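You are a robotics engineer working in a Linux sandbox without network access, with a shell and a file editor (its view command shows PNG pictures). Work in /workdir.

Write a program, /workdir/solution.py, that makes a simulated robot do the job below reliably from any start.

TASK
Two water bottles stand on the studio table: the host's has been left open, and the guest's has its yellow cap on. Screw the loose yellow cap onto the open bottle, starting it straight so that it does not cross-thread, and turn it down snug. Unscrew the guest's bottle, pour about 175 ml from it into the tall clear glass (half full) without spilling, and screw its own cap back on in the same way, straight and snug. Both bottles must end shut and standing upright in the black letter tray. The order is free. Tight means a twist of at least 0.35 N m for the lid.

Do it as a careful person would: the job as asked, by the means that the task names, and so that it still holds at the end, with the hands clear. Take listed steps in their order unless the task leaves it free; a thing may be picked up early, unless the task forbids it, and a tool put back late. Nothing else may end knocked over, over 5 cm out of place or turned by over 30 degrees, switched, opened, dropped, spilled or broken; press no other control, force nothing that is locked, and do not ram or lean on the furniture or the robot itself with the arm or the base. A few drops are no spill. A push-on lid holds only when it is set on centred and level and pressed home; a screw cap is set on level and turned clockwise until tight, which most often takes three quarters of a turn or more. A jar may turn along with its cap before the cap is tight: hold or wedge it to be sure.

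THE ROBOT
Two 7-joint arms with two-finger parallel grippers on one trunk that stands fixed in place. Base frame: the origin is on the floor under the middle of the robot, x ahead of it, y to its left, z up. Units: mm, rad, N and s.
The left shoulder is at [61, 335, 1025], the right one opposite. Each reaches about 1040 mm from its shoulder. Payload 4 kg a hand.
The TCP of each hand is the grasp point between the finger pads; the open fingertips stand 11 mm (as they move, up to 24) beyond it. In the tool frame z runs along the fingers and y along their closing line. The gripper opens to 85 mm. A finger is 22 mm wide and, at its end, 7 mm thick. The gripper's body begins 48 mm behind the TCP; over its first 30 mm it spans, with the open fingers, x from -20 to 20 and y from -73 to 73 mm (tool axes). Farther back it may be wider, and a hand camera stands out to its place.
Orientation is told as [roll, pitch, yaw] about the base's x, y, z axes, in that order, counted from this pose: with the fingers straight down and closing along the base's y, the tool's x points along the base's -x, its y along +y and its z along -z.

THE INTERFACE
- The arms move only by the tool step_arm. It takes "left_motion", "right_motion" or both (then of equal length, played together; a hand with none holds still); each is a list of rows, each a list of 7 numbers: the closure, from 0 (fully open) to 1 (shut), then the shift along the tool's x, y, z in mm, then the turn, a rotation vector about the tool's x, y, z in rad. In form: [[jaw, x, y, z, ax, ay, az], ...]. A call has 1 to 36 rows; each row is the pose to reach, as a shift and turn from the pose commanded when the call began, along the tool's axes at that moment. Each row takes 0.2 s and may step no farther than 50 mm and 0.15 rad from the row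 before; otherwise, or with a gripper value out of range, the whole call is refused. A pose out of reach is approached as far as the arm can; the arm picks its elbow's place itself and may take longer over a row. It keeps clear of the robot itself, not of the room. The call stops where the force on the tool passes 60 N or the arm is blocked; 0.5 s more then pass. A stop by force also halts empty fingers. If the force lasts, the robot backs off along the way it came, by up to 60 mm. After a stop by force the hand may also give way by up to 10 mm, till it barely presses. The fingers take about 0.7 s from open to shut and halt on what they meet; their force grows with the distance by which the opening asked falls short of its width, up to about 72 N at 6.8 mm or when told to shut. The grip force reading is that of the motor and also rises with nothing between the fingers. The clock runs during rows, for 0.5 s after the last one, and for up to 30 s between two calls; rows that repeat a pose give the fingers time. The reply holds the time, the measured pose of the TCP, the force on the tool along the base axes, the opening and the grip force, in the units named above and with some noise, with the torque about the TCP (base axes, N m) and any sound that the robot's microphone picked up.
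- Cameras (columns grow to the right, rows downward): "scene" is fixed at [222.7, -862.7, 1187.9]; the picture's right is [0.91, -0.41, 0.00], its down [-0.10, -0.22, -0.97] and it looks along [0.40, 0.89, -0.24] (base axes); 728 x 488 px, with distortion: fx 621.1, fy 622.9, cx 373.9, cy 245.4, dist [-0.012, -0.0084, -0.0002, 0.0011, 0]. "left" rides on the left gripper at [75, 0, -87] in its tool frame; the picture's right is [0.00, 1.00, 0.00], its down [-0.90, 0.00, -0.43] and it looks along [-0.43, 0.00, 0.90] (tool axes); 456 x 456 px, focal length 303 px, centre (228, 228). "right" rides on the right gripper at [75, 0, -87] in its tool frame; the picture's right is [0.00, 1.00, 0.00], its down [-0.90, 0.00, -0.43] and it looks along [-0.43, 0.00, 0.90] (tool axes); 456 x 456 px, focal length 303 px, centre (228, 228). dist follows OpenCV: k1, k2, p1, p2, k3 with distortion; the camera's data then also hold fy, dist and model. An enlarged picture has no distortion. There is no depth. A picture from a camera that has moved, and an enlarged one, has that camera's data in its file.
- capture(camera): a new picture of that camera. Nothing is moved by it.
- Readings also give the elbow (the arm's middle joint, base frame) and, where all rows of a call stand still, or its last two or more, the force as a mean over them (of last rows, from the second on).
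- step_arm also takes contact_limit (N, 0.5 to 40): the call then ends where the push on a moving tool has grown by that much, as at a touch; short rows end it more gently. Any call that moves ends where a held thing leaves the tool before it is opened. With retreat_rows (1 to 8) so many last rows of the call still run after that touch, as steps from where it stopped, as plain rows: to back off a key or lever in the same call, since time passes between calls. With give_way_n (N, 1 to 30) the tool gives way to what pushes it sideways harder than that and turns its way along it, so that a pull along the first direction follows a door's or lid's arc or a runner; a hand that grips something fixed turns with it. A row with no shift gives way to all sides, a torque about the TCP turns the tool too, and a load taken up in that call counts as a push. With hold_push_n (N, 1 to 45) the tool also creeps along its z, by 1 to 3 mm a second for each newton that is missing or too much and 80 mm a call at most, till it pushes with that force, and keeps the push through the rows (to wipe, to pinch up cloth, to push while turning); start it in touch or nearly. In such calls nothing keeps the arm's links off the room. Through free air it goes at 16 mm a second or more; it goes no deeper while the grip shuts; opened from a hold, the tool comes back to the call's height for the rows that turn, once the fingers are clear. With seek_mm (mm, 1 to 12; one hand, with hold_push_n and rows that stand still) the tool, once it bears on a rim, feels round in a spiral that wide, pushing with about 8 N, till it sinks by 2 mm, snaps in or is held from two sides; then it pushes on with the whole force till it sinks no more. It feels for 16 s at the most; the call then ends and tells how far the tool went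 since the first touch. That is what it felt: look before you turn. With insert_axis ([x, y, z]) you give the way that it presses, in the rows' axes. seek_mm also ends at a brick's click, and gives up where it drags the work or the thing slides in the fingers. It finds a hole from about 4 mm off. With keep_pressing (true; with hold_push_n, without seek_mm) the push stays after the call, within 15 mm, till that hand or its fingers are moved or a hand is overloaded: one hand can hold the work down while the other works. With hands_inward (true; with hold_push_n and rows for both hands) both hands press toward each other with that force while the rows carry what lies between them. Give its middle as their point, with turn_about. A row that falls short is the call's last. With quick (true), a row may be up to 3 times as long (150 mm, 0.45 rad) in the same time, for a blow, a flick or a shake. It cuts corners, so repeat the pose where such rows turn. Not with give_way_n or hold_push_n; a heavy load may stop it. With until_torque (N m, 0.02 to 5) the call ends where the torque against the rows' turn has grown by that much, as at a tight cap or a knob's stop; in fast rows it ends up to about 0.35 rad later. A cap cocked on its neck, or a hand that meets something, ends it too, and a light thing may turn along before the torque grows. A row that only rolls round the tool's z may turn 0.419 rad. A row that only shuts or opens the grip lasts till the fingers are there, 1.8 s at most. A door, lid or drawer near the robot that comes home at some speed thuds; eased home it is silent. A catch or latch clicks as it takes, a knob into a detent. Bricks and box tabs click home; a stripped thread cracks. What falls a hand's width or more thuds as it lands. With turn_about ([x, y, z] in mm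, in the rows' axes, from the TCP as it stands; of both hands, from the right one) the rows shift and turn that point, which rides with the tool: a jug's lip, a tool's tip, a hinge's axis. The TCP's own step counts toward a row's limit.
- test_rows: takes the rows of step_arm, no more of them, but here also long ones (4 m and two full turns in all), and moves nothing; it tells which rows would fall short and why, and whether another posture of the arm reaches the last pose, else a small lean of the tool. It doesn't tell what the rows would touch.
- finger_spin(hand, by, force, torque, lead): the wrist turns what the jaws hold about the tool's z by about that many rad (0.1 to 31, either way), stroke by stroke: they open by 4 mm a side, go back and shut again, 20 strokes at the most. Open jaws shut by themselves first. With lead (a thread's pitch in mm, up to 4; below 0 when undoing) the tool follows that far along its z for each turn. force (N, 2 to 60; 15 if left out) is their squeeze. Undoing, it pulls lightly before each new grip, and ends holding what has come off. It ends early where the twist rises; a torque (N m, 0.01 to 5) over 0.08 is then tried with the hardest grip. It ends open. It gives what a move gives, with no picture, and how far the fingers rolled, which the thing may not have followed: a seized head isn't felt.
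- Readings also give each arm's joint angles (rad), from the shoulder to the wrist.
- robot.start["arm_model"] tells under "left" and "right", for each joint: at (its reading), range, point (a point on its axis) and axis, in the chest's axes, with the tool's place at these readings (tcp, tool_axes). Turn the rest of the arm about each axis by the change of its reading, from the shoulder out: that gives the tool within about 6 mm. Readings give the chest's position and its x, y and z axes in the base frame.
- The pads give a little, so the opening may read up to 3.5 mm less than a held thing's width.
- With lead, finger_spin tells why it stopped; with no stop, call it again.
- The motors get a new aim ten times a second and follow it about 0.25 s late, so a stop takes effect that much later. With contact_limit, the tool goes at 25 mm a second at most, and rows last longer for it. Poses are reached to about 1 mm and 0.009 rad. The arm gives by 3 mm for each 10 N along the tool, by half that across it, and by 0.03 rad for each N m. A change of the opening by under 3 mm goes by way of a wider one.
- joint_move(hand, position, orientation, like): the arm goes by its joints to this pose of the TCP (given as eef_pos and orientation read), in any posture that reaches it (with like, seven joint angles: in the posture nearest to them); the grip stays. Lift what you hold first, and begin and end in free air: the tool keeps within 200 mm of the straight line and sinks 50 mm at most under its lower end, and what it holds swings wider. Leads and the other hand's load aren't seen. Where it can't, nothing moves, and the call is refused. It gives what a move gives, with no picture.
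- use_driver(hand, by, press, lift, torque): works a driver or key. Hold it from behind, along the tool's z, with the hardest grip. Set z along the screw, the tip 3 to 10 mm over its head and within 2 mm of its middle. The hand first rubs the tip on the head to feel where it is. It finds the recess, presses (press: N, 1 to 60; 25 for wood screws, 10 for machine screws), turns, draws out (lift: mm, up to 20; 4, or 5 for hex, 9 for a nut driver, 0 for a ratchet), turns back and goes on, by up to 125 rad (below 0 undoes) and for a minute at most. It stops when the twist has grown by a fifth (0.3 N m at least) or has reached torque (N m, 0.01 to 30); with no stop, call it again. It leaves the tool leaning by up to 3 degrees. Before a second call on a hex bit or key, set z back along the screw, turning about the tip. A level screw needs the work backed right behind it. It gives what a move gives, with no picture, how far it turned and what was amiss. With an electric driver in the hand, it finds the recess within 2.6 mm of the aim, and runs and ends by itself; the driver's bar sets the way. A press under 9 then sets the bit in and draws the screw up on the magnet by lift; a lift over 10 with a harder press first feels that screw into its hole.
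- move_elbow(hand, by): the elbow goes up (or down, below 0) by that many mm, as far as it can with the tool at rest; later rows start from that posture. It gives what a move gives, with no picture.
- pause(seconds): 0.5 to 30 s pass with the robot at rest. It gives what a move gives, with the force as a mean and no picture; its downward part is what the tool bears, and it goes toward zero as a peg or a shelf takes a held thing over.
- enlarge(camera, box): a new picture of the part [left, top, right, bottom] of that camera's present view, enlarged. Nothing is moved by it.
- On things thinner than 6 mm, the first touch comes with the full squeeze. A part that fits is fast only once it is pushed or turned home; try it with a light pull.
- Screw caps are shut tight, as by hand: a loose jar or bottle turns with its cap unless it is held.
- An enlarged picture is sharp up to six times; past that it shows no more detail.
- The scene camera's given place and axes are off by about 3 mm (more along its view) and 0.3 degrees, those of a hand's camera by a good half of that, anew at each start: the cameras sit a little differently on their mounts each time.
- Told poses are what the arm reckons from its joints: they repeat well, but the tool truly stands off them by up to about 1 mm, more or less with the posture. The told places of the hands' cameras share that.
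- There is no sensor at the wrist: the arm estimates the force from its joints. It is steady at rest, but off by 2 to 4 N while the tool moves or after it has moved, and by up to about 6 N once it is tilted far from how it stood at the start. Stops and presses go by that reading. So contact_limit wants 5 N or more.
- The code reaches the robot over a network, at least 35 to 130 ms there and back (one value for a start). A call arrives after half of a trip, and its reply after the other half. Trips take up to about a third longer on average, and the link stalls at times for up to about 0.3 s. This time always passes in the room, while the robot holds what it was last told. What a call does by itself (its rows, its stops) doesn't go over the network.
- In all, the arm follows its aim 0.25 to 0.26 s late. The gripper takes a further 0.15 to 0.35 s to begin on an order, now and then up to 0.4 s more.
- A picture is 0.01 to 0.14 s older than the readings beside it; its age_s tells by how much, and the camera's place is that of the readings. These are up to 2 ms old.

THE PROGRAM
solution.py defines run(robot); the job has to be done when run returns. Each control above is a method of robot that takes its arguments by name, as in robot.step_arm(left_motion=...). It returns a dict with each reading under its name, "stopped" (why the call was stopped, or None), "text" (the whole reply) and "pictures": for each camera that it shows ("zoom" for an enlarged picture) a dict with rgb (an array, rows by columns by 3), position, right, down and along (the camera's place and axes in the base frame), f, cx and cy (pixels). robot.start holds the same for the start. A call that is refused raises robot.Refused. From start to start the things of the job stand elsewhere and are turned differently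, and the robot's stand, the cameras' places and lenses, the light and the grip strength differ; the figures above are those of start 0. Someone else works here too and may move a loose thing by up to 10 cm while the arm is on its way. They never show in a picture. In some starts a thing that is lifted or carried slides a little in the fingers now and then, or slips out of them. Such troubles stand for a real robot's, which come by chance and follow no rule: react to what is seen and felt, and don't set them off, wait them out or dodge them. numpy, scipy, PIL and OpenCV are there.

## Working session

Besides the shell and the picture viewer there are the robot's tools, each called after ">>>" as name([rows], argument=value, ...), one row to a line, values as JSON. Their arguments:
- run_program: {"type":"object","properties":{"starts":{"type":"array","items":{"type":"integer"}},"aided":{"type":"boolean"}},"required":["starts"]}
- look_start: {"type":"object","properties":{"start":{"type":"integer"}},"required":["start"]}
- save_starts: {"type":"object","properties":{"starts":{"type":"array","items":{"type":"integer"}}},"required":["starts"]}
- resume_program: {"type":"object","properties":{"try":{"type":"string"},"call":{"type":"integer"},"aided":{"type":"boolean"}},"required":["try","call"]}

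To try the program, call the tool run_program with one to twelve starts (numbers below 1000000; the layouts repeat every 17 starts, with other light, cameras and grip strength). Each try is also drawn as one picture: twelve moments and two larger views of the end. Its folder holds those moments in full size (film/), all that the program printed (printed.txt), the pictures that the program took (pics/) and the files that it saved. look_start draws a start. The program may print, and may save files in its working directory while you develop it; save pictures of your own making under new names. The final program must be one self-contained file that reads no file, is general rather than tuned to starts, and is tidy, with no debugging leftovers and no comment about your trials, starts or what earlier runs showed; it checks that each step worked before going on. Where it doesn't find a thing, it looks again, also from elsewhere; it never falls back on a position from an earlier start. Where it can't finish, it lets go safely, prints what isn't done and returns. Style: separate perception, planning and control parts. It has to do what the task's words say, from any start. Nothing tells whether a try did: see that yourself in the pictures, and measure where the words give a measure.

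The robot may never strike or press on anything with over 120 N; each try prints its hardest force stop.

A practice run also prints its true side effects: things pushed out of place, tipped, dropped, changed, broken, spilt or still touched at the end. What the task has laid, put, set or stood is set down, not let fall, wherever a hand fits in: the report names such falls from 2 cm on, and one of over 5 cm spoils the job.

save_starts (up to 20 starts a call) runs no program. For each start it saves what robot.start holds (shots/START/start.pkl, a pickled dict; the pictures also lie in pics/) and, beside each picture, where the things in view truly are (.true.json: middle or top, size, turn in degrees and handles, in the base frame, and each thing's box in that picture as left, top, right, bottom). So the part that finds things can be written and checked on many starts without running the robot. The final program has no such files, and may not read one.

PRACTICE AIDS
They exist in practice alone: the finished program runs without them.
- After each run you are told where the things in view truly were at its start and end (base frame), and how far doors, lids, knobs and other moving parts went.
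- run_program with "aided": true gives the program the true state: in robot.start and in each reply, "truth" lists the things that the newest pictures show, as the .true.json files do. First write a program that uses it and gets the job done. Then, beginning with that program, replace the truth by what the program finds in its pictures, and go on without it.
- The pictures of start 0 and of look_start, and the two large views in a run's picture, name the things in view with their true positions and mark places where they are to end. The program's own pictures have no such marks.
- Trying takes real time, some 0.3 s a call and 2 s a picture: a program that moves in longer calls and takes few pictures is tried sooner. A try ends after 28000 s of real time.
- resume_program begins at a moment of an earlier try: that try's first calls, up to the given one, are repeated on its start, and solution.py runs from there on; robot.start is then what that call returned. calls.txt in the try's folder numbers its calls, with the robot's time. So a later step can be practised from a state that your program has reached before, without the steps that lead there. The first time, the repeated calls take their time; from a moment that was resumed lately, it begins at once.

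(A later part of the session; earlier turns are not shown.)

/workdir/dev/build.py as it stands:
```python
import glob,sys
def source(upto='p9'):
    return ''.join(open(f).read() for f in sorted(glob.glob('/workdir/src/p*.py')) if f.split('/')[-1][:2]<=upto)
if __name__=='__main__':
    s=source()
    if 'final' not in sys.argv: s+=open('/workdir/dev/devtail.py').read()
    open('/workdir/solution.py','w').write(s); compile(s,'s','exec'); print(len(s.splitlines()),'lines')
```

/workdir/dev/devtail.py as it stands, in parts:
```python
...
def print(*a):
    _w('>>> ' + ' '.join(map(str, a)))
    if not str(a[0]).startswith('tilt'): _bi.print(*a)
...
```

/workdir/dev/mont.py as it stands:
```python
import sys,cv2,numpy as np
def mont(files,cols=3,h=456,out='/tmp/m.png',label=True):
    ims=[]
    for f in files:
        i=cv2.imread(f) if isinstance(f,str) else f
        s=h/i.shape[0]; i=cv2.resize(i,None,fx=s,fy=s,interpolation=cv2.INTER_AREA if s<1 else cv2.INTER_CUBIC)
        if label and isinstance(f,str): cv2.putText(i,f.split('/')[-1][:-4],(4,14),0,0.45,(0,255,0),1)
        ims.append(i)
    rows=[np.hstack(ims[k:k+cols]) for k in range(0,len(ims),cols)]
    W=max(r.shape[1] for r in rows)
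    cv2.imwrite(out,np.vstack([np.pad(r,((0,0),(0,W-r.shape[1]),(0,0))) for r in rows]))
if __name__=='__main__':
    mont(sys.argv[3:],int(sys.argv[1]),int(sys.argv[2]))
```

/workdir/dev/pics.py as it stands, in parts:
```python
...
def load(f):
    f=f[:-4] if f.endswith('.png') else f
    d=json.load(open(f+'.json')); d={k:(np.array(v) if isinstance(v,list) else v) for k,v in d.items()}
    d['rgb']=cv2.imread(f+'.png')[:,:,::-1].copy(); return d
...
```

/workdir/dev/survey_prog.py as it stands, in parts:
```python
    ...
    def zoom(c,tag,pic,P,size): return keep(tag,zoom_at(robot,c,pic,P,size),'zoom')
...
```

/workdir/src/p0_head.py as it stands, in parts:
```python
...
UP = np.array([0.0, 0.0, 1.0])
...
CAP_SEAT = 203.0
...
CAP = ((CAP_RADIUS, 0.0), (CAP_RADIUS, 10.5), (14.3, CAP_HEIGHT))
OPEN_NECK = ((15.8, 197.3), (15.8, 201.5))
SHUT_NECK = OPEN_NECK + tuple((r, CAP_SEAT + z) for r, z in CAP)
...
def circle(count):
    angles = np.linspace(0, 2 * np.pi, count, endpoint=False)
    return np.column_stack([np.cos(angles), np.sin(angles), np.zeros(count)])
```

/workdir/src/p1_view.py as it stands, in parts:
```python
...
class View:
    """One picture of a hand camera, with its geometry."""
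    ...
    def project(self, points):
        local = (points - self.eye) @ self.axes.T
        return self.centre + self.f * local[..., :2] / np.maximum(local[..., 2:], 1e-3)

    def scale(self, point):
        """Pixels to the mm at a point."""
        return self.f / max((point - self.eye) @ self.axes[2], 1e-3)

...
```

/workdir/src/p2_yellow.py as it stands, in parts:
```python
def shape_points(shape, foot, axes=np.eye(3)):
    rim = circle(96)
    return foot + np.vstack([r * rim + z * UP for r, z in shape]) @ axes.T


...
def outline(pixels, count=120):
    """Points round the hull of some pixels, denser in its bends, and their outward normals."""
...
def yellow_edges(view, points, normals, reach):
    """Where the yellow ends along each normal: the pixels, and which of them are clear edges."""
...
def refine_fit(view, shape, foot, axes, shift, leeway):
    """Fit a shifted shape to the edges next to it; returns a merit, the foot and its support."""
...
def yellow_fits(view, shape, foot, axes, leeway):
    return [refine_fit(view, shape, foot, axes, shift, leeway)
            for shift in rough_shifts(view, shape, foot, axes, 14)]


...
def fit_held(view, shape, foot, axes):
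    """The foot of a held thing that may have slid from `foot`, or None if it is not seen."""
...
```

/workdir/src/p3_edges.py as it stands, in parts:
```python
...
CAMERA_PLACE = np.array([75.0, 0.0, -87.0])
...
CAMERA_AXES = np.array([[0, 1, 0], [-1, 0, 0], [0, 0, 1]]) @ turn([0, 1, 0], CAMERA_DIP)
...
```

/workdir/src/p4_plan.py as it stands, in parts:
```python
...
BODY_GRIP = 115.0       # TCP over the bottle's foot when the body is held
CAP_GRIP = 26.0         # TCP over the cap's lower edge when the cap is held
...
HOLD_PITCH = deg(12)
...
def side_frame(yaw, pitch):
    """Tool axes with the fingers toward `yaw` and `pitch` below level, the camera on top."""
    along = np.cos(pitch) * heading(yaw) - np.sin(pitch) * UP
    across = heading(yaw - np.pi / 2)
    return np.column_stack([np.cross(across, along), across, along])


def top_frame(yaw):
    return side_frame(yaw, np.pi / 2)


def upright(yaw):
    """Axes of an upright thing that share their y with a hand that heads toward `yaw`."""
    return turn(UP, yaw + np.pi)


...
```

```bash
cd /workdir; P=runs/026_start3007/pics; Q=runs/026_start3010/pics; R=runs/026_start3008/pics; python3 dev/mont.py 6 300 $P/161_zoom.png $P/163_zoom.png $P/183_zoom.png $P/185_zoom.png $P/204_zoom.png $P/206_zoom.png $Q/053_zoom.png $Q/056_zoom.png $Q/061_zoom.png $Q/251_zoom.png $Q/258_zoom.png $Q/264_zoom.png $R/213_zoom.png $R/217_zoom.png $R/221_zoom.png $P/238_zoom.png $P/320_zoom.png $P/321_zoom.png; cat dev/t_h11.py; cat dev/lib.py | head -60
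```

```text
import build,pics,glob,sys,json,time,pickle,collections
old={}; exec(open('/workdir/old/solution_022.py').read(),old)
exec(build.source('p6'))
from multiprocessing import Pool
np.set_printoptions(precision=1,suppress=True)
top=top_frame(0).T@upright(0); side=side_frame(0,HOLD_PITCH).T@upright(0)
def cap(seed):
    rng=np.random.default_rng(seed)
    v=View(pics.load('/workdir/runs/022_start2002/pics/272_zoom'),CAMERA_PLACE,CAMERA_AXES)
    T=np.array([-1.26,-1.74,27.61]); known=T+rng.normal(0,[0.5,0.2,0.7])
    o=old['fit_held'](v,old['CAP'],known+[0,rng.normal(0,0.8),0],top); n=fit_held(v,CAP,known,top)
    return [np.linalg.norm((r-T)*[1,0,1])>1.5 for r in (o,n)]
foot0=side_frame(0,HOLD_PITCH).T@(-BODY_GRIP*UP)
local=CAMERA_AXES@(foot0+shape_middle(OPEN_NECK)*side[:,2]-CAMERA_PLACE)
def files():
    out=[]
    for f in sorted(glob.glob('/workdir/runs/02[02]_*/pics/*zoom.json')):
        j=json.load(open(f)); half=32*303/local[2]
        if abs(j['f']/ (303*456/(2*half))-1)<0.06 and abs(j['cx']-228)<40: out.append(f[:-5])
    return out
def neck(f):
    v=View(pics.load(f),CAMERA_PLACE,CAMERA_AXES); ax=side*[1,0.95,1]
    T=old['fit_held'](v,old['OPEN_NECK'],foot0,ax)
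    if T is None: return f,None,None
    res=[]
    for d in (0,8,16,30):
        known=T+d*side[:,2]
        res.append([99 if r is None else float(np.linalg.norm((r-T)*[1,0,1])) for r in (old['fit_held'](v,old['OPEN_NECK'],known,ax),fit_held(v,OPEN_NECK,known,ax))])
    return f,T-foot0,np.array(res)
if __name__=='__main__':
    print('cap wrong old/new',np.sum(Pool(2).map(cap,range(60)),0))
    fs=files(); print(len(fs),local); fs=fs[::max(1,len(fs)//90)]
    R=[r for r in Pool(2).map(neck,fs,1) if r[1] is not None]; E=np.array([r[2] for r in R]); print(len(R),(E>4).sum(0))
    for r in R:
        if (r[2]>4).any(): print(r[0][14:],r[1],r[2].T.tolist())
import time, pickle, json
import numpy as np
from scipy.spatial.transform import Rotation as Rot
from kin import *
np.set_printoptions(precision=3,suppress=True,linewidth=170)
D=np.radians
def show(r,tag,hands=('left','right')):
    s=f"[{tag}] t={r.get('time')} stop={r['stopped']}"
    for h in hands:
        if h+'_eef_pos' in r:
            s+=f"\n   {h[0]} p={r[h+'_eef_pos']} o={r[h+'_orientation']} F={r.get(h+'_mean force',r[h+'_ft_force'])} M={r[h+'_moment']} w={r[h+'_grip_width']} g={r[h+'_grip_force']} q={r[h+'_joint angles']}"
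    ex={k:v for k,v in r.items() if 'joints allow' not in k and not k.startswith(('left_','right_','chest','stopped in')) and k not in('stopped','text','time','truth','pictures')}
    if ex: s+=f"\n   EXTRA {ex}"
    print(s)
class Arm:
    def __init__(s,rob,h,st,ref):
        s.rob=rob; s.h=h; s.kin=Kin(ref,h); s.jaw=0; s.st=st
    @property
    def p(s): return np.array(s.st[s.h+'_eef_pos'],float)
    @property
    def R(s): return Rot.from_euler('xyz',s.st[s.h+'_orientation']).as_matrix()@R0
    @property
    def q(s): return np.array(s.st[s.h+'_joint angles'],float)
    def call(s,name,tag='',both=False,**kw):
        r=getattr(s.rob,name)(**kw); s.st.update(r); show(r,f'{s.h} {name} {tag}',('left','right') if both else (s.h,)); return r
    def rows(s,rows,tag='',both=False,**kw):
        return s.call('step_arm',tag,both,**{s.h+'_motion':[[float(v) for v in r] for r in rows]},**kw)
    def follow(s,poses,tag='',**kw):
        p0,Ra=s.p,s.R
        for i in range(0,len(poses),36):
            ch=poses[i:i+36]
            r=s.rows([[s.jaw,*(Ra.T@(p-p0)),*Rot.from_matrix(Ra.T@R).as_rotvec()] for p,R in ch],tag,**kw)
            if r['stopped']: break
            p0,Ra=ch[-1]
        return r
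    def move(s,p,R=None,step=40,astep=0.13,ease=False,**kw):
        p=np.array(p,float); p0,Ra=s.p,s.R
        if R is None: R=Ra
        rv=Rot.from_matrix(Ra.T@R).as_rotvec()
        n=int(max(1,np.ceil(max(np.linalg.norm(p-p0)/step,np.linalg.norm(rv)/astep)*(1.6 if ease else 1))))
        u=np.arange(1,n+1)/n
        if ease: u=(1-np.cos(np.pi*u))/2
        return s.follow([(p0+(p-p0)*k,Ra@Rot.from_rotvec(rv*k).as_matrix()) for k in u],**kw)
    def grip(s,jaw,n=1,**kw):
        s.jaw=jaw; return s.rows([[jaw,0,0,0,0,0,0]]*n,'grip',**kw)
    def jmove(s,p,R,q0=None):
        p=np.array(p,float); q,e=s.kin.ik(p,R,analytic(s.kin,p,R) if q0 is None else q0)
        o=Rot.from_matrix(R@R0).as_euler('xyz')
        return s.call('joint_move',hand=s.h,position=list(map(float,p)),orientation=list(map(float,o)),like=list(map(float,q)))
def setup(robot):
    st=dict(robot.start); ref=robot.start if 'arm_model' in robot.start else pickle.load(open('/workdir/shots/0/start.pkl','rb'))
    return Arm(robot,'left',st,ref),Arm(robot,'right',st,ref),st
def tr(r,names=('water bottle','lid','tall glass')):
    for t in r.get('truth',[]):
        if t['name'] in names: print('     T',{k:v for k,v in t.items() if k not in('box','size')})
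def project(pic,P):
    d=np.array(P,float)-pic['position']; z=d@pic['along']
    return np.stack([pic['cx']+pic['f']*(d@pic['right'])/z,pic['cy']+pic.get('fy',pic['f'])*(d@pic['down'])/z],-1),z
def zoom_at(robot,cam,pic,P,size):
    uv,z=project(pic,P); h=max(size/2*pic['f']/z,pic['rgb'].shape[0]/12)
```

View /tmp/m.png

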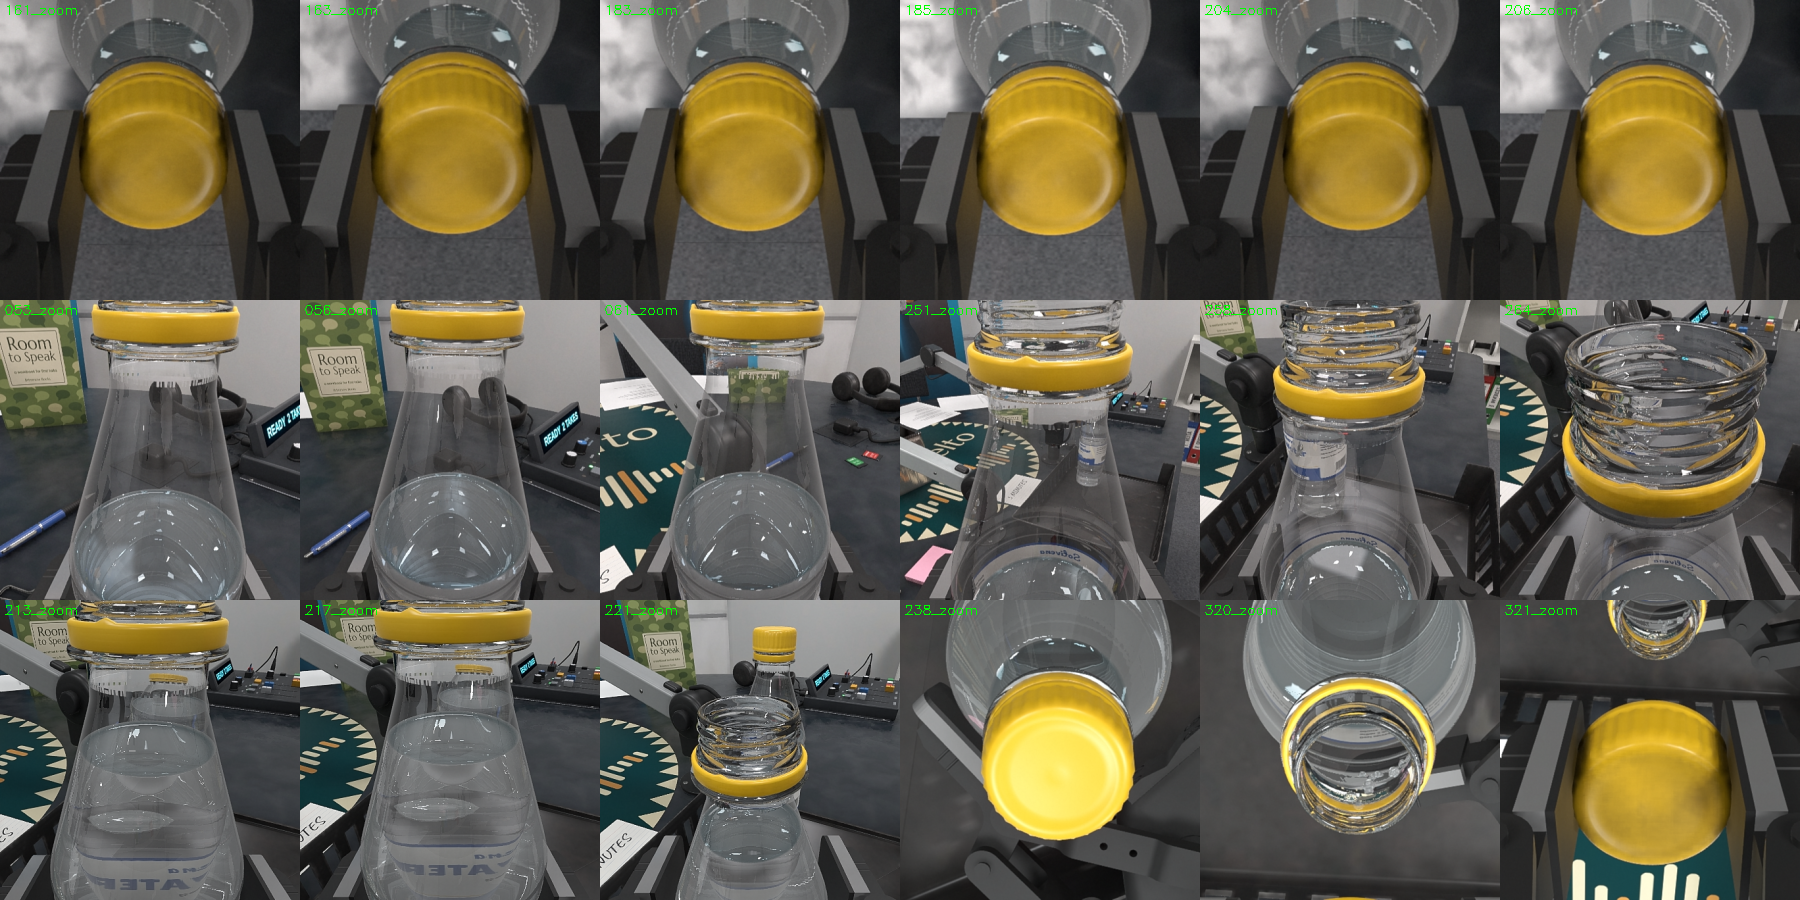

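```bash
cd /workdir/dev; cat pics.py | head -30; cat > t_h12.py <<'EOF'
import build,pics,json,sys
exec(build.source('p6'))
np.set_printoptions(precision=2,suppress=True,linewidth=160)
top=top_frame(0).T@upright(0); side=side_frame(0,HOLD_PITCH).T@upright(0)
def show(f,shape,foot,axes):
    v=View(pics.load('/workdir/runs/'+f),CAMERA_PLACE,CAMERA_AXES)
    print(f,'f',v.f,'c',v.centre,'known',foot)
    lee=(50,50,12)
    r=refine_fit(v,shape,foot,axes,np.zeros(3),lee); print('   near',round(r[0],3),r[1]-foot,round(r[2],2))
    for d in (0,8,-6,20,40):
        fs=yellow_fits(v,shape,foot-d*axes[:,2],axes,lee)
        b=max(fs,key=lambda x:x[0]); print('   drop',d,round(b[0],3),b[1]-foot,round(b[2],2))
    s=fit_held(v,shape,foot,axes); print('   =>',None if s is None else s-foot)
capfoot=top_frame(0).T@(-(CAP_SEAT+CAP_GRIP-2)*UP)
for n in (161,163,183,185,204,206): show(f'026_start3007/pics/{n}_zoom',SHUT_NECK,capfoot,top)
foot0=side_frame(0,HOLD_PITCH).T@(-BODY_GRIP*UP)
for n in ('053','056','061'): show(f'026_start3010/pics/{n}_zoom',OPEN_NECK,foot0,side*[1,0.95,1])
for n in ('214','218'): show(f'026_start3011/pics/{n}_zoom',OPEN_NECK,foot0,side*[1,0.95,1])
EOF
python3 t_h12.py
```

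```text
import json,cv2,numpy as np
def load(f):
    f=f[:-4] if f.endswith('.png') else f
    d=json.load(open(f+'.json')); d={k:(np.array(v) if isinstance(v,list) else v) for k,v in d.items()}
    d['rgb']=cv2.imread(f+'.png')[:,:,::-1].copy(); return d
def proj(pic,P):
    d=np.array(P,float)-pic['position']; z=d@pic['along']
    return np.stack([pic['cx']+pic['f']*(d@pic['right'])/z,pic['cy']+pic.get('fy',pic['f'])*(d@pic['down'])/z],-1)
def circ(c,r,n=72):
    a=np.linspace(0,2*np.pi,n,endpoint=False); return np.array(c,float)+r*np.stack([np.cos(a),np.sin(a),0*a],1)
def big(pic,s): return cv2.resize(pic['rgb'][:,:,::-1],None,fx=s,fy=s,interpolation=cv2.INTER_CUBIC)
def dots(im,pic,P,s,col=(0,0,255),r=1):
    for u,v in proj(pic,P)*s: cv2.circle(im,(int(u),int(v)),r,col,-1)
def unwrap(pic,c,half=45,z0=-10,z1=230,s=4,front=None):
    """picture resampled on the vertical plane through c facing the camera (or on the front of a cylinder)"""
    c=np.array(c,float); d=pic['position']-c; d[2]=0; d/=np.linalg.norm(d); e=np.array([-d[1],d[0],0])
    X,Z=np.meshgrid(np.arange(-half,half,1/s),np.arange(z1,z0,-1/s))
    P=c+X[...,None]*e+Z[...,None]*np.array([0,0,1.])
    if front: P=P+np.sign(front)*np.sqrt(np.maximum(front**2-X**2,0))[...,None]*d
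    uv=proj(pic,P).astype(np.float32)-0.5
    im=cv2.remap(pic['rgb'][:,:,::-1].copy(),uv[...,0],uv[...,1],cv2.INTER_CUBIC)
    return im
def ruler(im,half,z0,z1,s):
    for z in range(0,z1,10):
        y=int((z1-z)*s); cv2.line(im,(0,y),(14,y),(0,255,0),1); cv2.putText(im,str(z),(16,y+4),0,0.35,(0,255,0),1)
        for x in range(-30,31,10): cv2.circle(im,(int((x+half)*s),y),1,(0,0,255),-1)
    return im
026_start3007/pics/161_zoom f 921.2 c [233.6  78.5] known [ -0.   0. 227.]
   near 0.579 [ 0.35 -0.08  1.51] 0.62
   drop 0 0.582 [-6.68  0.1   9.06] 0.83
   drop 8 0.575 [ 0.35 -0.08  1.51] 0.62
   drop -6 0.594 [-6.65  0.1   9.03] 0.83
   drop 20 0.568 [ 0.35 -0.08  1.5 ] 0.62
   drop 40 0.295 [-10.51  -0.8   23.49] 0.38
   => [-6.65  0.1   9.03]
026_start3007/pics/163_zoom f 1001.4 c [230.8  62.3] known [ -0.   0. 227.]
   near 0.594 [ 0.39 -0.08  1.48] 0.62
   drop 0 0.594 [ 0.39 -0.08  1.48] 0.62
   drop 8 0.59 [ 0.39 -0.08  1.49] 0.62
   drop -6 0.602 [-6.6  0.1  9. ] 0.83
   drop 20 0.577 [ 0.39 -0.08  1.48] 0.62
   drop 40 0.359 [-6.48  0.02 15.63] 0.48
   => [ 0.39 -0.08  1.48]
026_start3007/pics/183_zoom f 921.2 c [227.5  75.5] known [ -0.   0. 227.]
   near 0.583 [ 0.39 -0.09  0.27] 0.62
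   drop 0 0.583 [ 0.39 -0.1   0.28] 0.62
   drop 8 0.577 [ 0.39 -0.1   0.28] 0.62
   drop -6 0.584 [ 0.39 -0.1   0.27] 0.62
   drop 20 0.514 [-6.74  0.06  7.84] 0.82
   drop 40 0.269 [-10.69  -0.88  22.49] 0.35
   => [ 0.39 -0.09  0.27]
026_start3007/pics/185_zoom f 921.2 c [230.5  81.6] known [ -0.   0. 227.]
   near 0.589 [ 0.43 -0.09  0.23] 0.63
   drop 0 0.589 [ 0.43 -0.09  0.23] 0.63
   drop 8 0.584 [ 0.43 -0.08  0.23] 0.62
   drop -6 0.592 [-6.63  0.07  7.68] 0.83
   drop 20 0.545 [-6.72  0.06  7.83] 0.82
   drop 40 0.28 [-6.29  0.04 15.37] 0.36
   => [ 0.43 -0.09  0.23]
026_start3007/pics/204_zoom f 921.2 c [239.7  72.5] known [ -0.   0. 227.]
   near 0.587 [-0.19 -0.04  0.59] 0.62
   drop 0 0.587 [-0.19 -0.04  0.59] 0.62
   drop 8 0.582 [-0.19 -0.04  0.59] 0.62
   drop -6 0.589 [-0.19 -0.04  0.59] 0.62
   drop 20 0.568 [-0.19 -0.04  0.6 ] 0.62
   drop 40 0.272 [-14.47  -1.36  28.7 ] 0.33
   => [-0.19 -0.04  0.59]
026_start3007/pics/206_zoom f 933.7 c [230.6  76.5] known [ -0.   0. 227.]
   near 0.596 [-0.16 -0.04  0.54] 0.63
   drop 0 0.596 [-0.15 -0.04  0.54] 0.63
   drop 8 0.591 [-0.16 -0.04  0.54] 0.63
   drop -6 0.592 [-7.34  0.05  8.06] 0.88
   drop 20 0.576 [-0.16 -0.04  0.55] 0.62
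   drop 40 0.288 [-11.55  -0.8   23.22] 0.35
   => [-0.16 -0.04  0.54]
026_start3010/pics/053_zoom f 426.5 c [230.3 320.4] known [-112.49    0.     23.91]
   near 0.492 [ 0.64  2.06 -8.18] 0.6
   drop 0 0.635 [ 2.59  1.27 -4.17] 0.75
   drop 8 0.656 [3.37 4.36 6.81] 0.82
   drop -6 0.571 [ 2.56  1.27 -4.  ] 0.62
   drop 20 0.0 [-19.56   0.     4.16] 0.0
   drop 40 0.0 [-39.13   0.     8.32] 0.0
   => [3.37 4.36 6.81]
026_start3010/pics/056_zoom f 388.2 c [219.8 291.5] known [-112.49    0.     23.91]
   near 0.427 [ 0.96  1.23 -3.89] 0.51
   drop 0 0.629 [ 2.55  1.24 -4.24] 0.75
   drop 8 0.665 [3.32 4.28 6.58] 0.82
   drop -6 0.64 [ 2.55  1.24 -4.18] 0.73
   drop 20 0.0 [-19.56   0.     4.16] 0.0
   drop 40 0.0 [-39.13   0.     8.32] 0.0
   => [3.32 4.28 6.58]
026_start3010/pics/061_zoom f 388.2 c [219.8 291.5] known [-112.49    0.     23.91]
   near 0.354 [1.49 1.73 6.77] 0.42
   drop 0 0.589 [ 2.53  3.75 -4.67] 0.67
   drop 8 0.523 [3.5  2.75 2.89] 0.79
   drop -6 0.515 [2.68 2.62 0.09] 0.63
   drop 20 0.182 [-23.55  -0.78   5.37] 0.27
   drop 40 0.162 [-24.24  -1.03   6.83] 0.25
   => [ 2.53  3.75 -4.67]
026_start3011/pics/214_zoom f 429.2 c [226.1 322.4] known [-112.49    0.     23.91]
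   near 0.785 [ 0.28  1.24 -2.34] 0.83
   drop 0 0.796 [ 0.28  1.24 -2.33] 0.84
   drop 8 0.672 [0.37 1.88 0.2 ] 0.7
   drop -6 0.803 [ 0.26  1.24 -2.37] 0.85
   drop 20 0.0 [-19.56   0.     4.16] 0.0
   drop 40 0.0 [-39.13   0.     8.32] 0.0
   => [ 0.28  1.24 -2.34]
026_start3011/pics/218_zoom f 429.2 c [219.  322.4] known [-112.49    0.     23.91]
   near 0.916 [  8.21 -33.14 160.63] 0.99
   drop 0 0.281 [-1.78  0.22  2.47] 0.32
   drop 8 0.276 [-1.79  0.25  2.36] 0.32
   drop -6 0.283 [-1.82  0.32  2.  ] 0.34
   drop 20 0.809 [-29.48   0.63   4.06] 0.92
   drop 40 0.773 [-29.46   0.63   4.03] 0.92
   => [  8.21 -33.14 160.63]
```

```bash
cd /workdir/dev; cat > t_h13.py <<'EOF'
import build,pics,json,sys,glob,pickle
exec(build.source('p6'))
from multiprocessing import Pool
np.set_printoptions(precision=2,suppress=True,linewidth=160)
top=top_frame(0).T@upright(0)
capfoot=np.array([0,0,float(CAP_GRIP)]); botfoot=top_frame(0).T@(-(CAP_SEAT+CAP_GRIP-2)*UP)
def centre_ray(j):
    c=np.array([(228-j['cx'])/j['f'],(228-j['cy'])/j['f'],1.0]); d=32*j['f']/228
    return CAMERA_PLACE+(c*d)@CAMERA_AXES
def files():
    out=[]
    for f in sorted(glob.glob('/workdir/runs/0[12][0-9]_*/pics/*zoom.json')):
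        j=json.load(open(f)); p=centre_ray(j)
        if np.linalg.norm(p-[0,0,21])<14: out.append((f[:-5],p))
    return out
def kind(a):
    f,p=a
    v=View(pics.load(f),CAMERA_PLACE,CAMERA_AXES); r=[]
    for shape,foot in ((CAP,capfoot),(SHUT_NECK,botfoot)):
        m,s,sup=refine_fit(v,shape,foot,top,np.zeros(3),(50,50,12)); r.append((m,s-foot,sup))
    return f,p,r
if __name__=='__main__':
    fs=files(); print(len(fs))
    R=Pool(2).map(kind,fs,4); pickle.dump(R,open('/tmp/held.pkl','wb'))
    import collections
    print(collections.Counter(f.split('/')[3][:3] for f,_,_ in R))
    for f,p,r in R:
        if '026_start3007' in f or '026_start3010' in f: print(f[14:],p,[(round(a,2),b,round(c,2)) for a,b,c in r])
EOF
time python3 t_h13.py; nproc
```

```text
1063
Counter({'018': 139, '026': 124, '015': 123, '020': 121, '017': 112, '022': 112, '024': 76, '013': 65, '014': 62, '021': 59, '019': 48, '012': 22})
026_start3007/pics/103_zoom [-0.55 -2.16 22.16] [(np.float64(0.31), array([ 1.54, -0.11, -2.  ]), np.float64(0.42)), (np.float64(0.29), array([ 0.54,  0.02, -1.18]), np.float64(0.38))]
026_start3007/pics/105_zoom [ 0.08 -2.13 20.51] [(np.float64(0.31), array([ 1.54, -0.12, -1.91]), np.float64(0.42)), (np.float64(0.28), array([ 0.43,  0.03, -2.4 ]), np.float64(0.38))]
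026_start3007/pics/114_zoom [ 0.08 -2.13 20.51] [(np.float64(0.34), array([ 1.49, -0.3 , -2.14]), np.float64(0.46)), (np.float64(0.31), array([ 0.87, -0.25, -0.88]), np.float64(0.37))]
026_start3007/pics/116_zoom [ 0.08 -2.13 20.51] [(np.float64(0.36), array([ 1.62, -0.33, -2.77]), np.float64(0.49)), (np.float64(0.32), array([ 0.88, -0.26, -0.82]), np.float64(0.39))]
026_start3007/pics/161_zoom [ 0.46 -0.86 20.69] [(np.float64(0.56), array([-0.11, -0.11,  0.04]), np.float64(0.58)), (np.float64(0.58), array([ 0.35, -0.08,  1.51]), np.float64(0.62))]
026_start3007/pics/163_zoom [-6.43 -0.46 29.87] [(np.float64(0.57), array([-0.09, -0.11,  0.03]), np.float64(0.6)), (np.float64(0.59), array([ 0.39, -0.08,  1.48]), np.float64(0.62))]
026_start3007/pics/183_zoom [ 0.08  0.   20.51] [(np.float64(0.59), array([-0.06, -0.1 , -1.22]), np.float64(0.62)), (np.float64(0.58), array([ 0.39, -0.09,  0.27]), np.float64(0.62))]
026_start3007/pics/185_zoom [ 0.86 -0.42 20.88] [(np.float64(0.57), array([-0.08, -0.09, -1.19]), np.float64(0.62)), (np.float64(0.59), array([ 0.43, -0.09,  0.23]), np.float64(0.63))]
026_start3007/pics/204_zoom [-0.3  -1.71 20.33] [(np.float64(0.58), array([-0.75, -0.09, -0.8 ]), np.float64(0.62)), (np.float64(0.59), array([-0.19, -0.04,  0.59]), np.float64(0.62))]
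026_start3007/pics/206_zoom [-0.55 -0.44 22.16] [(np.float64(0.45), array([-6.11,  0.1 ,  4.87]), np.float64(0.59)), (np.float64(0.6), array([-0.16, -0.04,  0.54]), np.float64(0.63))]
026_start3007/pics/212_zoom [-0.55 -0.44 22.16] [(np.float64(0.43), array([-5.82,  0.05,  4.5 ]), np.float64(0.58)), (np.float64(0.59), array([-0.17, -0.02,  0.55]), np.float64(0.62))]
026_start3007/pics/250_zoom [-0.55 -2.6  22.16] [(np.float64(0.35), array([ 2.09, -0.42, -3.11]), np.float64(0.48)), (np.float64(0.29), array([ 1.09, -0.27, -0.39]), np.float64(0.38))]
026_start3007/pics/321_zoom [-0.3  -2.13 20.33] [(np.float64(0.25), array([-2.65,  0.33, -4.45]), np.float64(0.3)), (np.float64(0.25), array([-3.21,  0.37, -3.1 ]), np.float64(0.32))]
026_start3007/pics/323_zoom [-0.79 -1.98  9.49] [(np.float64(0.23), array([-1.88,  0.2 ,  4.26]), np.float64(0.3)), (np.float64(0.28), array([-2.97,  0.34,  2.49]), np.float64(0.35))]
026_start3010/pics/102_zoom [ 1.83  0.   19.46] [(np.float64(0.59), array([ 1.59, -0.09, -2.01]), np.float64(0.63)), (np.float64(0.48), array([-4.76, -0.05,  6.67]), np.float64(0.8))]
026_start3010/pics/104_zoom [ 1.07 -0.42 19.1 ] [(np.float64(0.6), array([ 1.69, -0.08, -2.12]), np.float64(0.63)), (np.float64(0.5), array([-4.67, -0.11,  6.6 ]), np.float64(0.81))]
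026_start3010/pics/113_zoom [ 1.07 -0.42 19.1 ] [(np.float64(0.57), array([ 1.93, -0.04, -2.7 ]), np.float64(0.62)), (np.float64(0.5), array([-4.64, -0.28,  6.37]), np.float64(0.71))]
026_start3010/pics/115_zoom [ 2.02 -0.42 17.72] [(np.float64(0.58), array([ 1.78, -0.04, -2.59]), np.float64(0.62)), (np.float64(0.49), array([-4.34, -0.11,  5.8 ]), np.float64(0.79))]
026_start3010/pics/157_zoom [ 0.08 -0.86 20.51] [(np.float64(0.3), array([ 0.67,  0.58, -0.16]), np.float64(0.37)), (np.float64(0.36), array([ 0.43,  0.63, -2.83]), np.float64(0.49))]
026_start3010/pics/159_zoom [-0.07  1.26 18.56] [(np.float64(0.32), array([ 0.72,  0.59, -0.71]), np.float64(0.4)), (np.float64(0.36), array([ 0.47,  0.64, -2.86]), np.float64(0.48))]
026_start3010/pics/165_zoom [-0.07  1.26 18.56] [(np.float64(0.31), array([ 0.61,  0.56, -0.39]), np.float64(0.38)), (np.float64(0.37), array([ 0.43,  0.62, -2.83]), np.float64(0.48))]
026_start3010/pics/203_zoom [ 0.46  0.   20.69] [(np.float64(0.62), array([ 1.97, -0.09, -1.4 ]), np.float64(0.66)), (np.float64(0.5), array([-4.65, -0.31,  7.83]), np.float64(0.67))]
026_start3010/pics/277_zoom [ 1.45 -0.42 19.28] [(np.float64(0.63), array([ 1.67, -0.1 , -0.96]), np.float64(0.68)), (np.float64(0.52), array([-4.67, -0.11,  7.86]), np.float64(0.82))]
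026_start3010/pics/279_zoom [ 1.45 -0.42 19.28] [(np.float64(0.63), array([ 1.56, -0.08, -0.79]), np.float64(0.67)), (np.float64(0.49), array([-5.13, -0.35,  8.53]), np.float64(0.66))]
2
real	0m56.769s
user	1m34.285s
sys	0m5.260s
```

```bash
cd /workdir/dev; cat > t_h14.py <<'EOF'
import build,pics,json,sys,glob,pickle,mont
exec(build.source('p6'))
np.set_printoptions(precision=2,suppress=True,linewidth=160)
top=top_frame(0).T@upright(0)
capfoot=np.array([0,0,float(CAP_GRIP)]); botfoot=top_frame(0).T@(-(CAP_SEAT+CAP_GRIP-2)*UP)
def draw(f,shape,foot):
    v=View(pics.load('/workdir/runs/'+f),CAMERA_PLACE,CAMERA_AXES)
    lee=(50,50,12); fits=[refine_fit(v,shape,foot,top,np.zeros(3),lee)]
    for d in (0,8,-6,20,40): fits+=yellow_fits(v,shape,foot-d*top[:,2],top,lee)
    fits.sort(key=lambda x:-x[0]); uniq=[]
    for m,s,sup in fits:
        if all(np.linalg.norm(s-u[1])>1.5 for u in uniq): uniq.append((m,s,sup))
    print(f,[(round(float(m),2),s-foot,round(float(sup),2)) for m,s,sup in uniq[:3]])
    im=v.rgb[:,:,::-1].astype(np.uint8).copy()
    for (m,s,sup),col in zip(uniq[:2],((0,0,255),(255,0,0))):
        p,n=outline(v.project(shape_points(shape,s,top)))
        for q in p: cv2.circle(im,(int(round(q[0])),int(round(q[1]))),1,col,-1)
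    y=np.clip(v.yellow*1.5,0,255).astype(np.uint8)
    return [im,cv2.cvtColor(y,cv2.COLOR_GRAY2BGR)]
ims=[]
for n in (103,250,321,323): ims+=draw(f'026_start3007/pics/{n}_zoom',CAP,capfoot)
ims+=draw(f'026_start3007/pics/161_zoom',SHUT_NECK,botfoot)
ims+=draw(f'026_start3010/pics/157_zoom',SHUT_NECK,botfoot)
mont.mont(ims,4,456)
EOF
python3 t_h14.py
```

```text
026_start3007/pics/103_zoom [(0.6, array([-0.14, -1.58,  0.77]), 0.64), (0.43, array([ 8.  , -1.53, -8.17]), 0.49), (0.42, array([  8.13,  -1.52, -15.37]), 0.49)]
026_start3007/pics/250_zoom [(0.62, array([ 0.29, -1.49, -0.47]), 0.64), (0.47, array([-5.09, -1.65,  5.3 ]), 0.6), (0.42, array([  7.62,  -1.55, -14.62]), 0.48)]
026_start3007/pics/321_zoom [(0.57, array([ -0.69,  -1.52, -10.78]), 0.61), (0.47, array([ 2.89, -0.92, 77.85]), 0.57), (0.47, array([  6.37,  -1.56, -17.59]), 0.52)]
026_start3007/pics/323_zoom [(0.56, array([ -1.08,  -1.45, -10.26]), 0.63), (0.52, array([-0.87, -1.64, 19.6 ]), 0.58), (0.44, array([  6.4 ,  -1.55, -17.5 ]), 0.53)]
026_start3007/pics/161_zoom [(0.59, array([-6.65,  0.1 ,  9.03]), 0.83), (0.58, array([ 0.35, -0.09,  1.51]), 0.62), (0.39, array([-6.15,  0.04, 14.95]), 0.47)]
026_start3010/pics/157_zoom [(0.58, array([-0.27,  1.84, -2.05]), 0.62), (0.54, array([-7.69,  2.3 ,  5.6 ]), 0.79), (0.4, array([  6.68,   1.87, -15.67]), 0.47)]
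```

View /tmp/m.png

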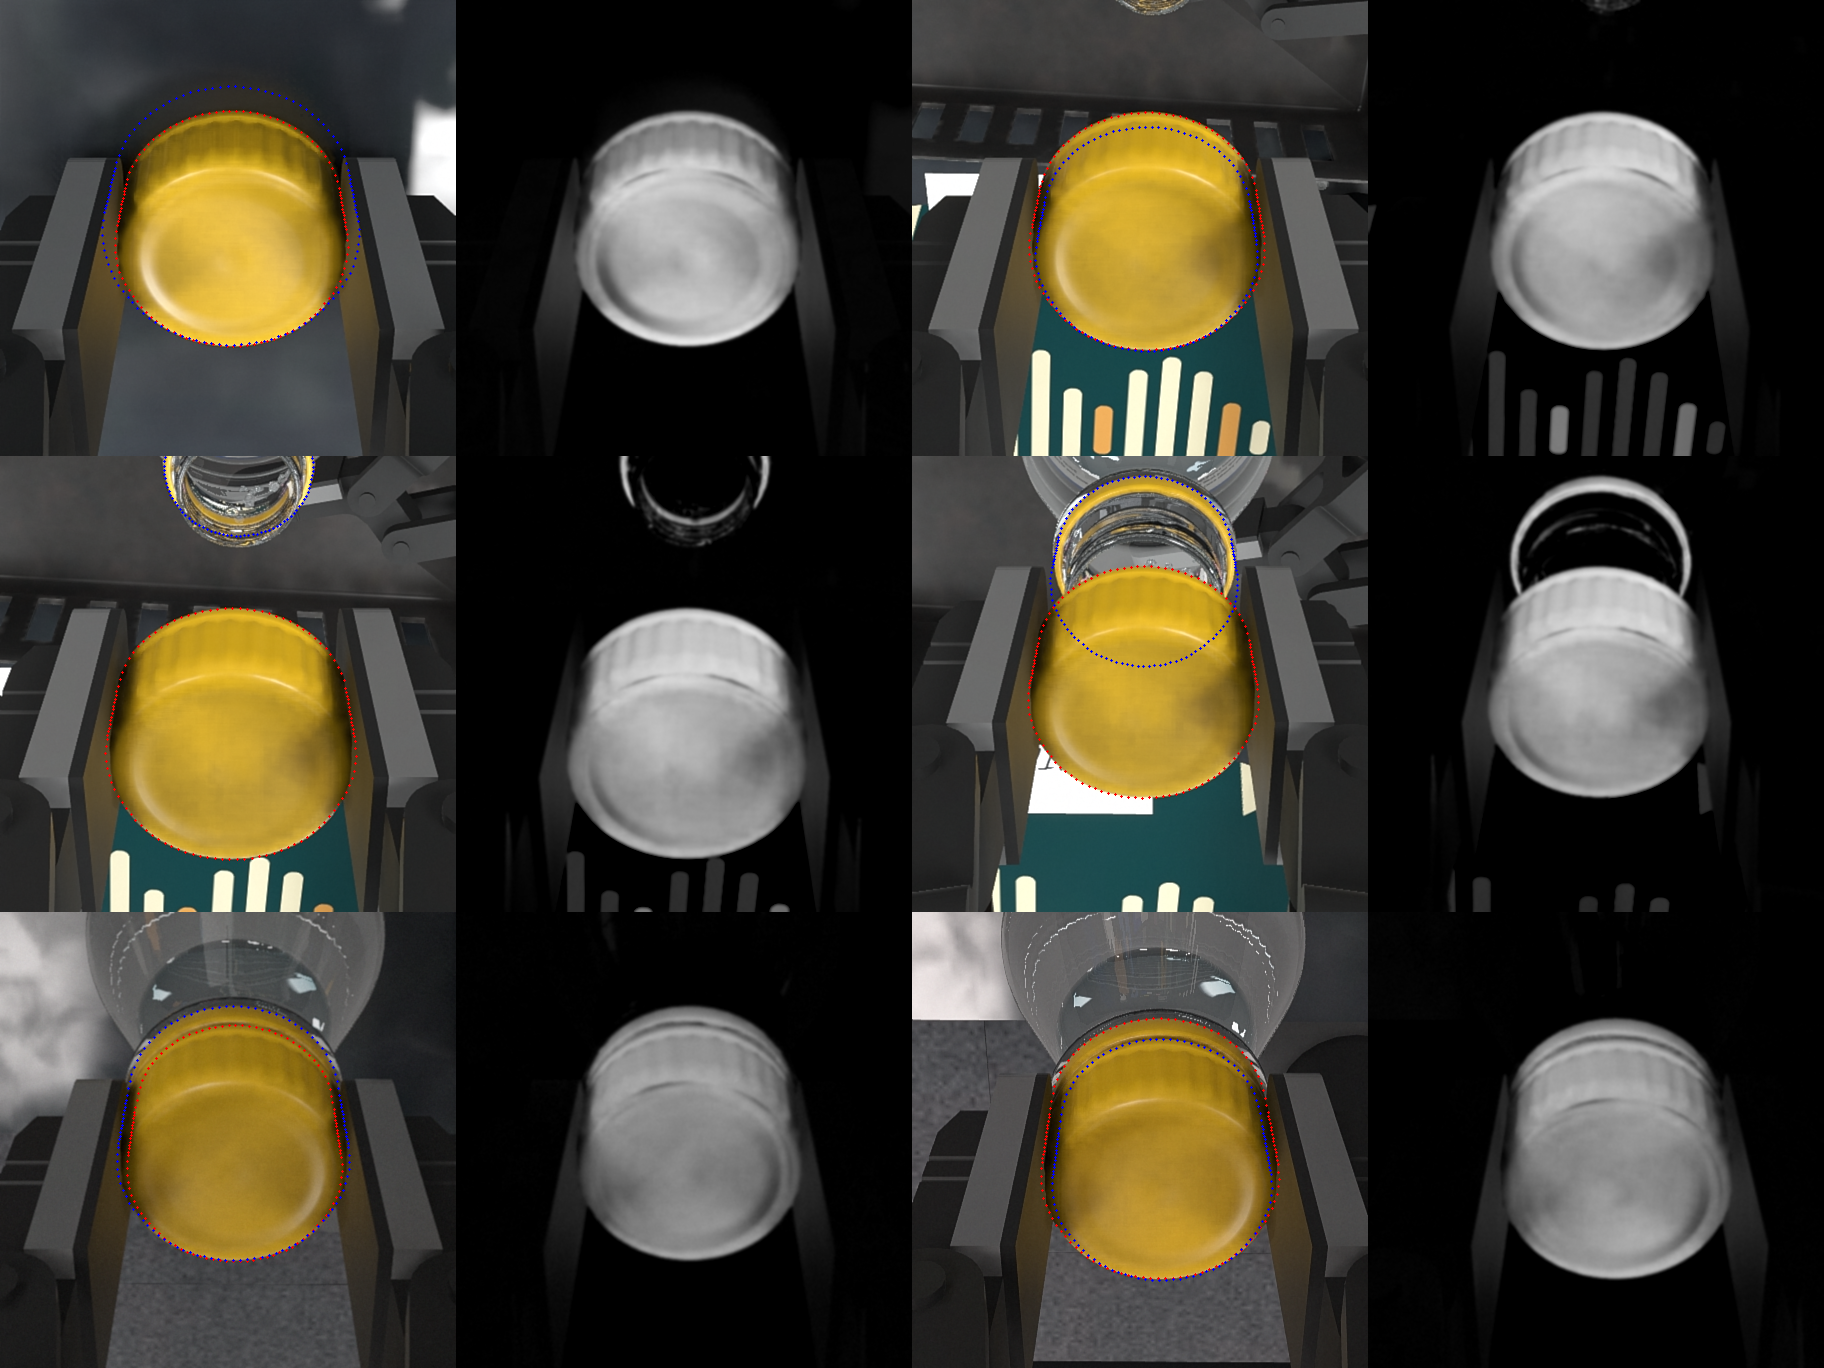

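```bash
cd /workdir; grep -n "def visible_outline" -A 12 src/*.py; grep -n "def fit_held" -A 18 src/*.py; grep -n "class View" -A 14 src/*.py; cat dev/ed.py; cat dev/build.py; cd dev; cat > t_h15.py <<'EOF'
import build,pics,json,sys,glob,pickle,mont
exec(build.source('p6'))
np.set_printoptions(precision=2,suppress=True,linewidth=200)
top=top_frame(0).T@upright(0)
capfoot=np.array([0,0,float(CAP_GRIP)]); botfoot=top_frame(0).T@(-(CAP_SEAT+CAP_GRIP-2)*UP)
rows=[]
R=pickle.load(open('/tmp/held.pkl','rb'))
for f,p,r in R[::6]:
    if not (0.55<r[0][0]<0.7 and np.linalg.norm(r[0][1])<4): continue
    v=View(pics.load(f),CAMERA_PLACE,CAMERA_AXES); foot=capfoot+r[0][1]
    pts,nor=outline(v.project(shape_points(CAP,foot,top))); sc=v.scale(foot)
    e,clear=yellow_edges(v,pts,nor,0.7*sc); err=np.sum((e-pts)*nor,1)/sc
    ang=np.degrees(np.arctan2(np.abs(nor[:,0]),-nor[:,1]))
    rows+=list(zip(ang,clear&(np.abs(err)<0.3),err))
rows=np.array(rows)
for a in range(0,180,6):
    k=(rows[:,0]>=a)&(rows[:,0]<a+6); print(a,k.sum(),round(rows[k,1].mean(),2),round(np.median(rows[k,2]),2))
EOF
python3 t_h15.py
```

```text
src/p2_yellow.py:35:def visible_outline(view, shape, foot, axes):
src/p2_yellow.py-36-    """A shape's outline without what lies behind the clear neck of an open bottle."""
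src/p2_yellow.py-37-    points, normals = outline(view.project(shape_points(shape, foot, axes)))
src/p2_yellow.py-38-    if shape is not OPEN_NECK:
src/p2_yellow.py-39-        return points, normals
src/p2_yellow.py-40-    neck = hull_of(view.project(shape_points(THREAD, foot, axes)))
src/p2_yellow.py-41-    free = [cv2.pointPolygonTest(neck, tuple(point), False) < 0 for point in points]
src/p2_yellow.py-42-    return points[free], normals[free]
src/p2_yellow.py-43-
src/p2_yellow.py-44-
src/p2_yellow.py-45-def rough_shifts(view, shape, foot, axes, reach):
src/p2_yellow.py-46-    """For each of some zooms, the shift that lays a shape's outline best on the yellow."""
src/p2_yellow.py-47-    centre = foot + shape_middle(shape) * axes[:, 2]
src/p2_yellow.py:123:def fit_held(view, shape, foot, axes):
src/p2_yellow.py-124-    """The foot of a held thing that may have slid from `foot`, or None if it is not seen."""
src/p2_yellow.py-125-    free = 1.0 if shape is OPEN_NECK else 0.66  # the share of its outline that no pad darkens
src/p2_yellow.py-126-    leeway = (50, 50, 12)
src/p2_yellow.py-127-    fits = [refine_fit(view, shape, foot, axes, np.zeros(3), leeway)]
src/p2_yellow.py-128-    _, near, near_support = fits[0]
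src/p2_yellow.py-129-    for drop in (0, 8, -6, 20, 40):
src/p2_yellow.py-130-        fits += yellow_fits(view, shape, foot - drop * axes[:, 2], axes, leeway)
src/p2_yellow.py-131-        seen, support = best_of(fits)
src/p2_yellow.py-132-        if support > 0.8 * free and np.linalg.norm(seen - foot) < 2:
src/p2_yellow.py-133-            break
src/p2_yellow.py-134-    if shape is OPEN_NECK and near_support > max(support - 0.1, 0.62):
src/p2_yellow.py-135-        return near     # a glint on the ring can pass for a slide, so a tie counts as none
src/p2_yellow.py-136-    return seen if support > 0.62 * free else None
src/p2_yellow.py-137-
src/p2_yellow.py-138-
src/p2_yellow.py-139-def looks_hollow(view, top):
src/p2_yellow.py-140-    """Whether a flat cap with its upper face at `top` shows a bright rim with shade inside."""
src/p2_yellow.py-141-    away = np.arctan2(*(top - view.eye)[1::-1])
src/p1_view.py:5:class View:
src/p1_view.py-6-    """One picture of a hand camera, with its geometry."""
src/p1_view.py-7-
src/p1_view.py-8-    def __init__(self, picture, eye=None, axes=None):
src/p1_view.py-9-        self.rgb = np.asarray(picture["rgb"], np.float32)
src/p1_view.py-10-        self.eye = np.asarray(picture["position"], float) if eye is None else eye
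src/p1_view.py-11-        told = np.array([picture[k] for k in ("right", "down", "along")], float)
src/p1_view.py-12-        self.axes = told if axes is None else axes
src/p1_view.py-13-        self.f = float(picture["f"])
src/p1_view.py-14-        self.centre = np.array([picture["cx"], picture["cy"]], float) - 0.5
src/p1_view.py-15-        self.size = np.array(self.rgb.shape[1::-1])
src/p1_view.py-16-
src/p1_view.py-17-    def project(self, points):
src/p1_view.py-18-        local = (points - self.eye) @ self.axes.T
src/p1_view.py-19-        return self.centre + self.f * local[..., :2] / np.maximum(local[..., 2:], 1e-3)
def sub(f,a,b):
    f='/workdir/src/'+f; s=open(f).read(); assert s.count(a)==1,(f,s.count(a),a); open(f,'w').write(s.replace(a,b))
def between(f,a,b,new):
    f='/workdir/src/'+f; s=open(f).read(); i=s.index(a); j=s.index(b,i) if b else len(s); open(f,'w').write(s[:i]+new+s[j:])
import glob,sys
def source(upto='p9'):
    return ''.join(open(f).read() for f in sorted(glob.glob('/workdir/src/p*.py')) if f.split('/')[-1][:2]<=upto)
if __name__=='__main__':
    s=source()
    if 'final' not in sys.argv: s+=open('/workdir/dev/devtail.py').read()
    open('/workdir/solution.py','w').write(s); compile(s,'s','exec'); print(len(s.splitlines()),'lines')
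0 364 1.0 -0.0
6 435 1.0 -0.01
12 199 1.0 -0.0
18 367 1.0 -0.0
24 364 1.0 -0.0
30 182 1.0 0.0
36 364 1.0 -0.0
42 241 0.94 0.0
48 305 0.98 0.02
54 176 0.94 0.04
60 279 0.83 0.06
66 182 0.65 0.07
72 343 0.12 -0.63
78 2454 0.0 -0.77
84 156 0.0 -0.77
90 219 0.0 -0.77
96 286 0.0 -0.77
102 182 0.01 -0.62
108 277 0.13 -0.44
114 178 0.58 -0.27
120 282 0.96 -0.09
126 537 0.99 0.09
132 274 1.0 0.08
138 181 1.0 0.07
144 360 1.0 0.04
150 327 1.0 0.02
156 319 1.0 0.0
162 359 1.0 -0.02
168 364 1.0 -0.03
174 364 1.0 -0.03
```

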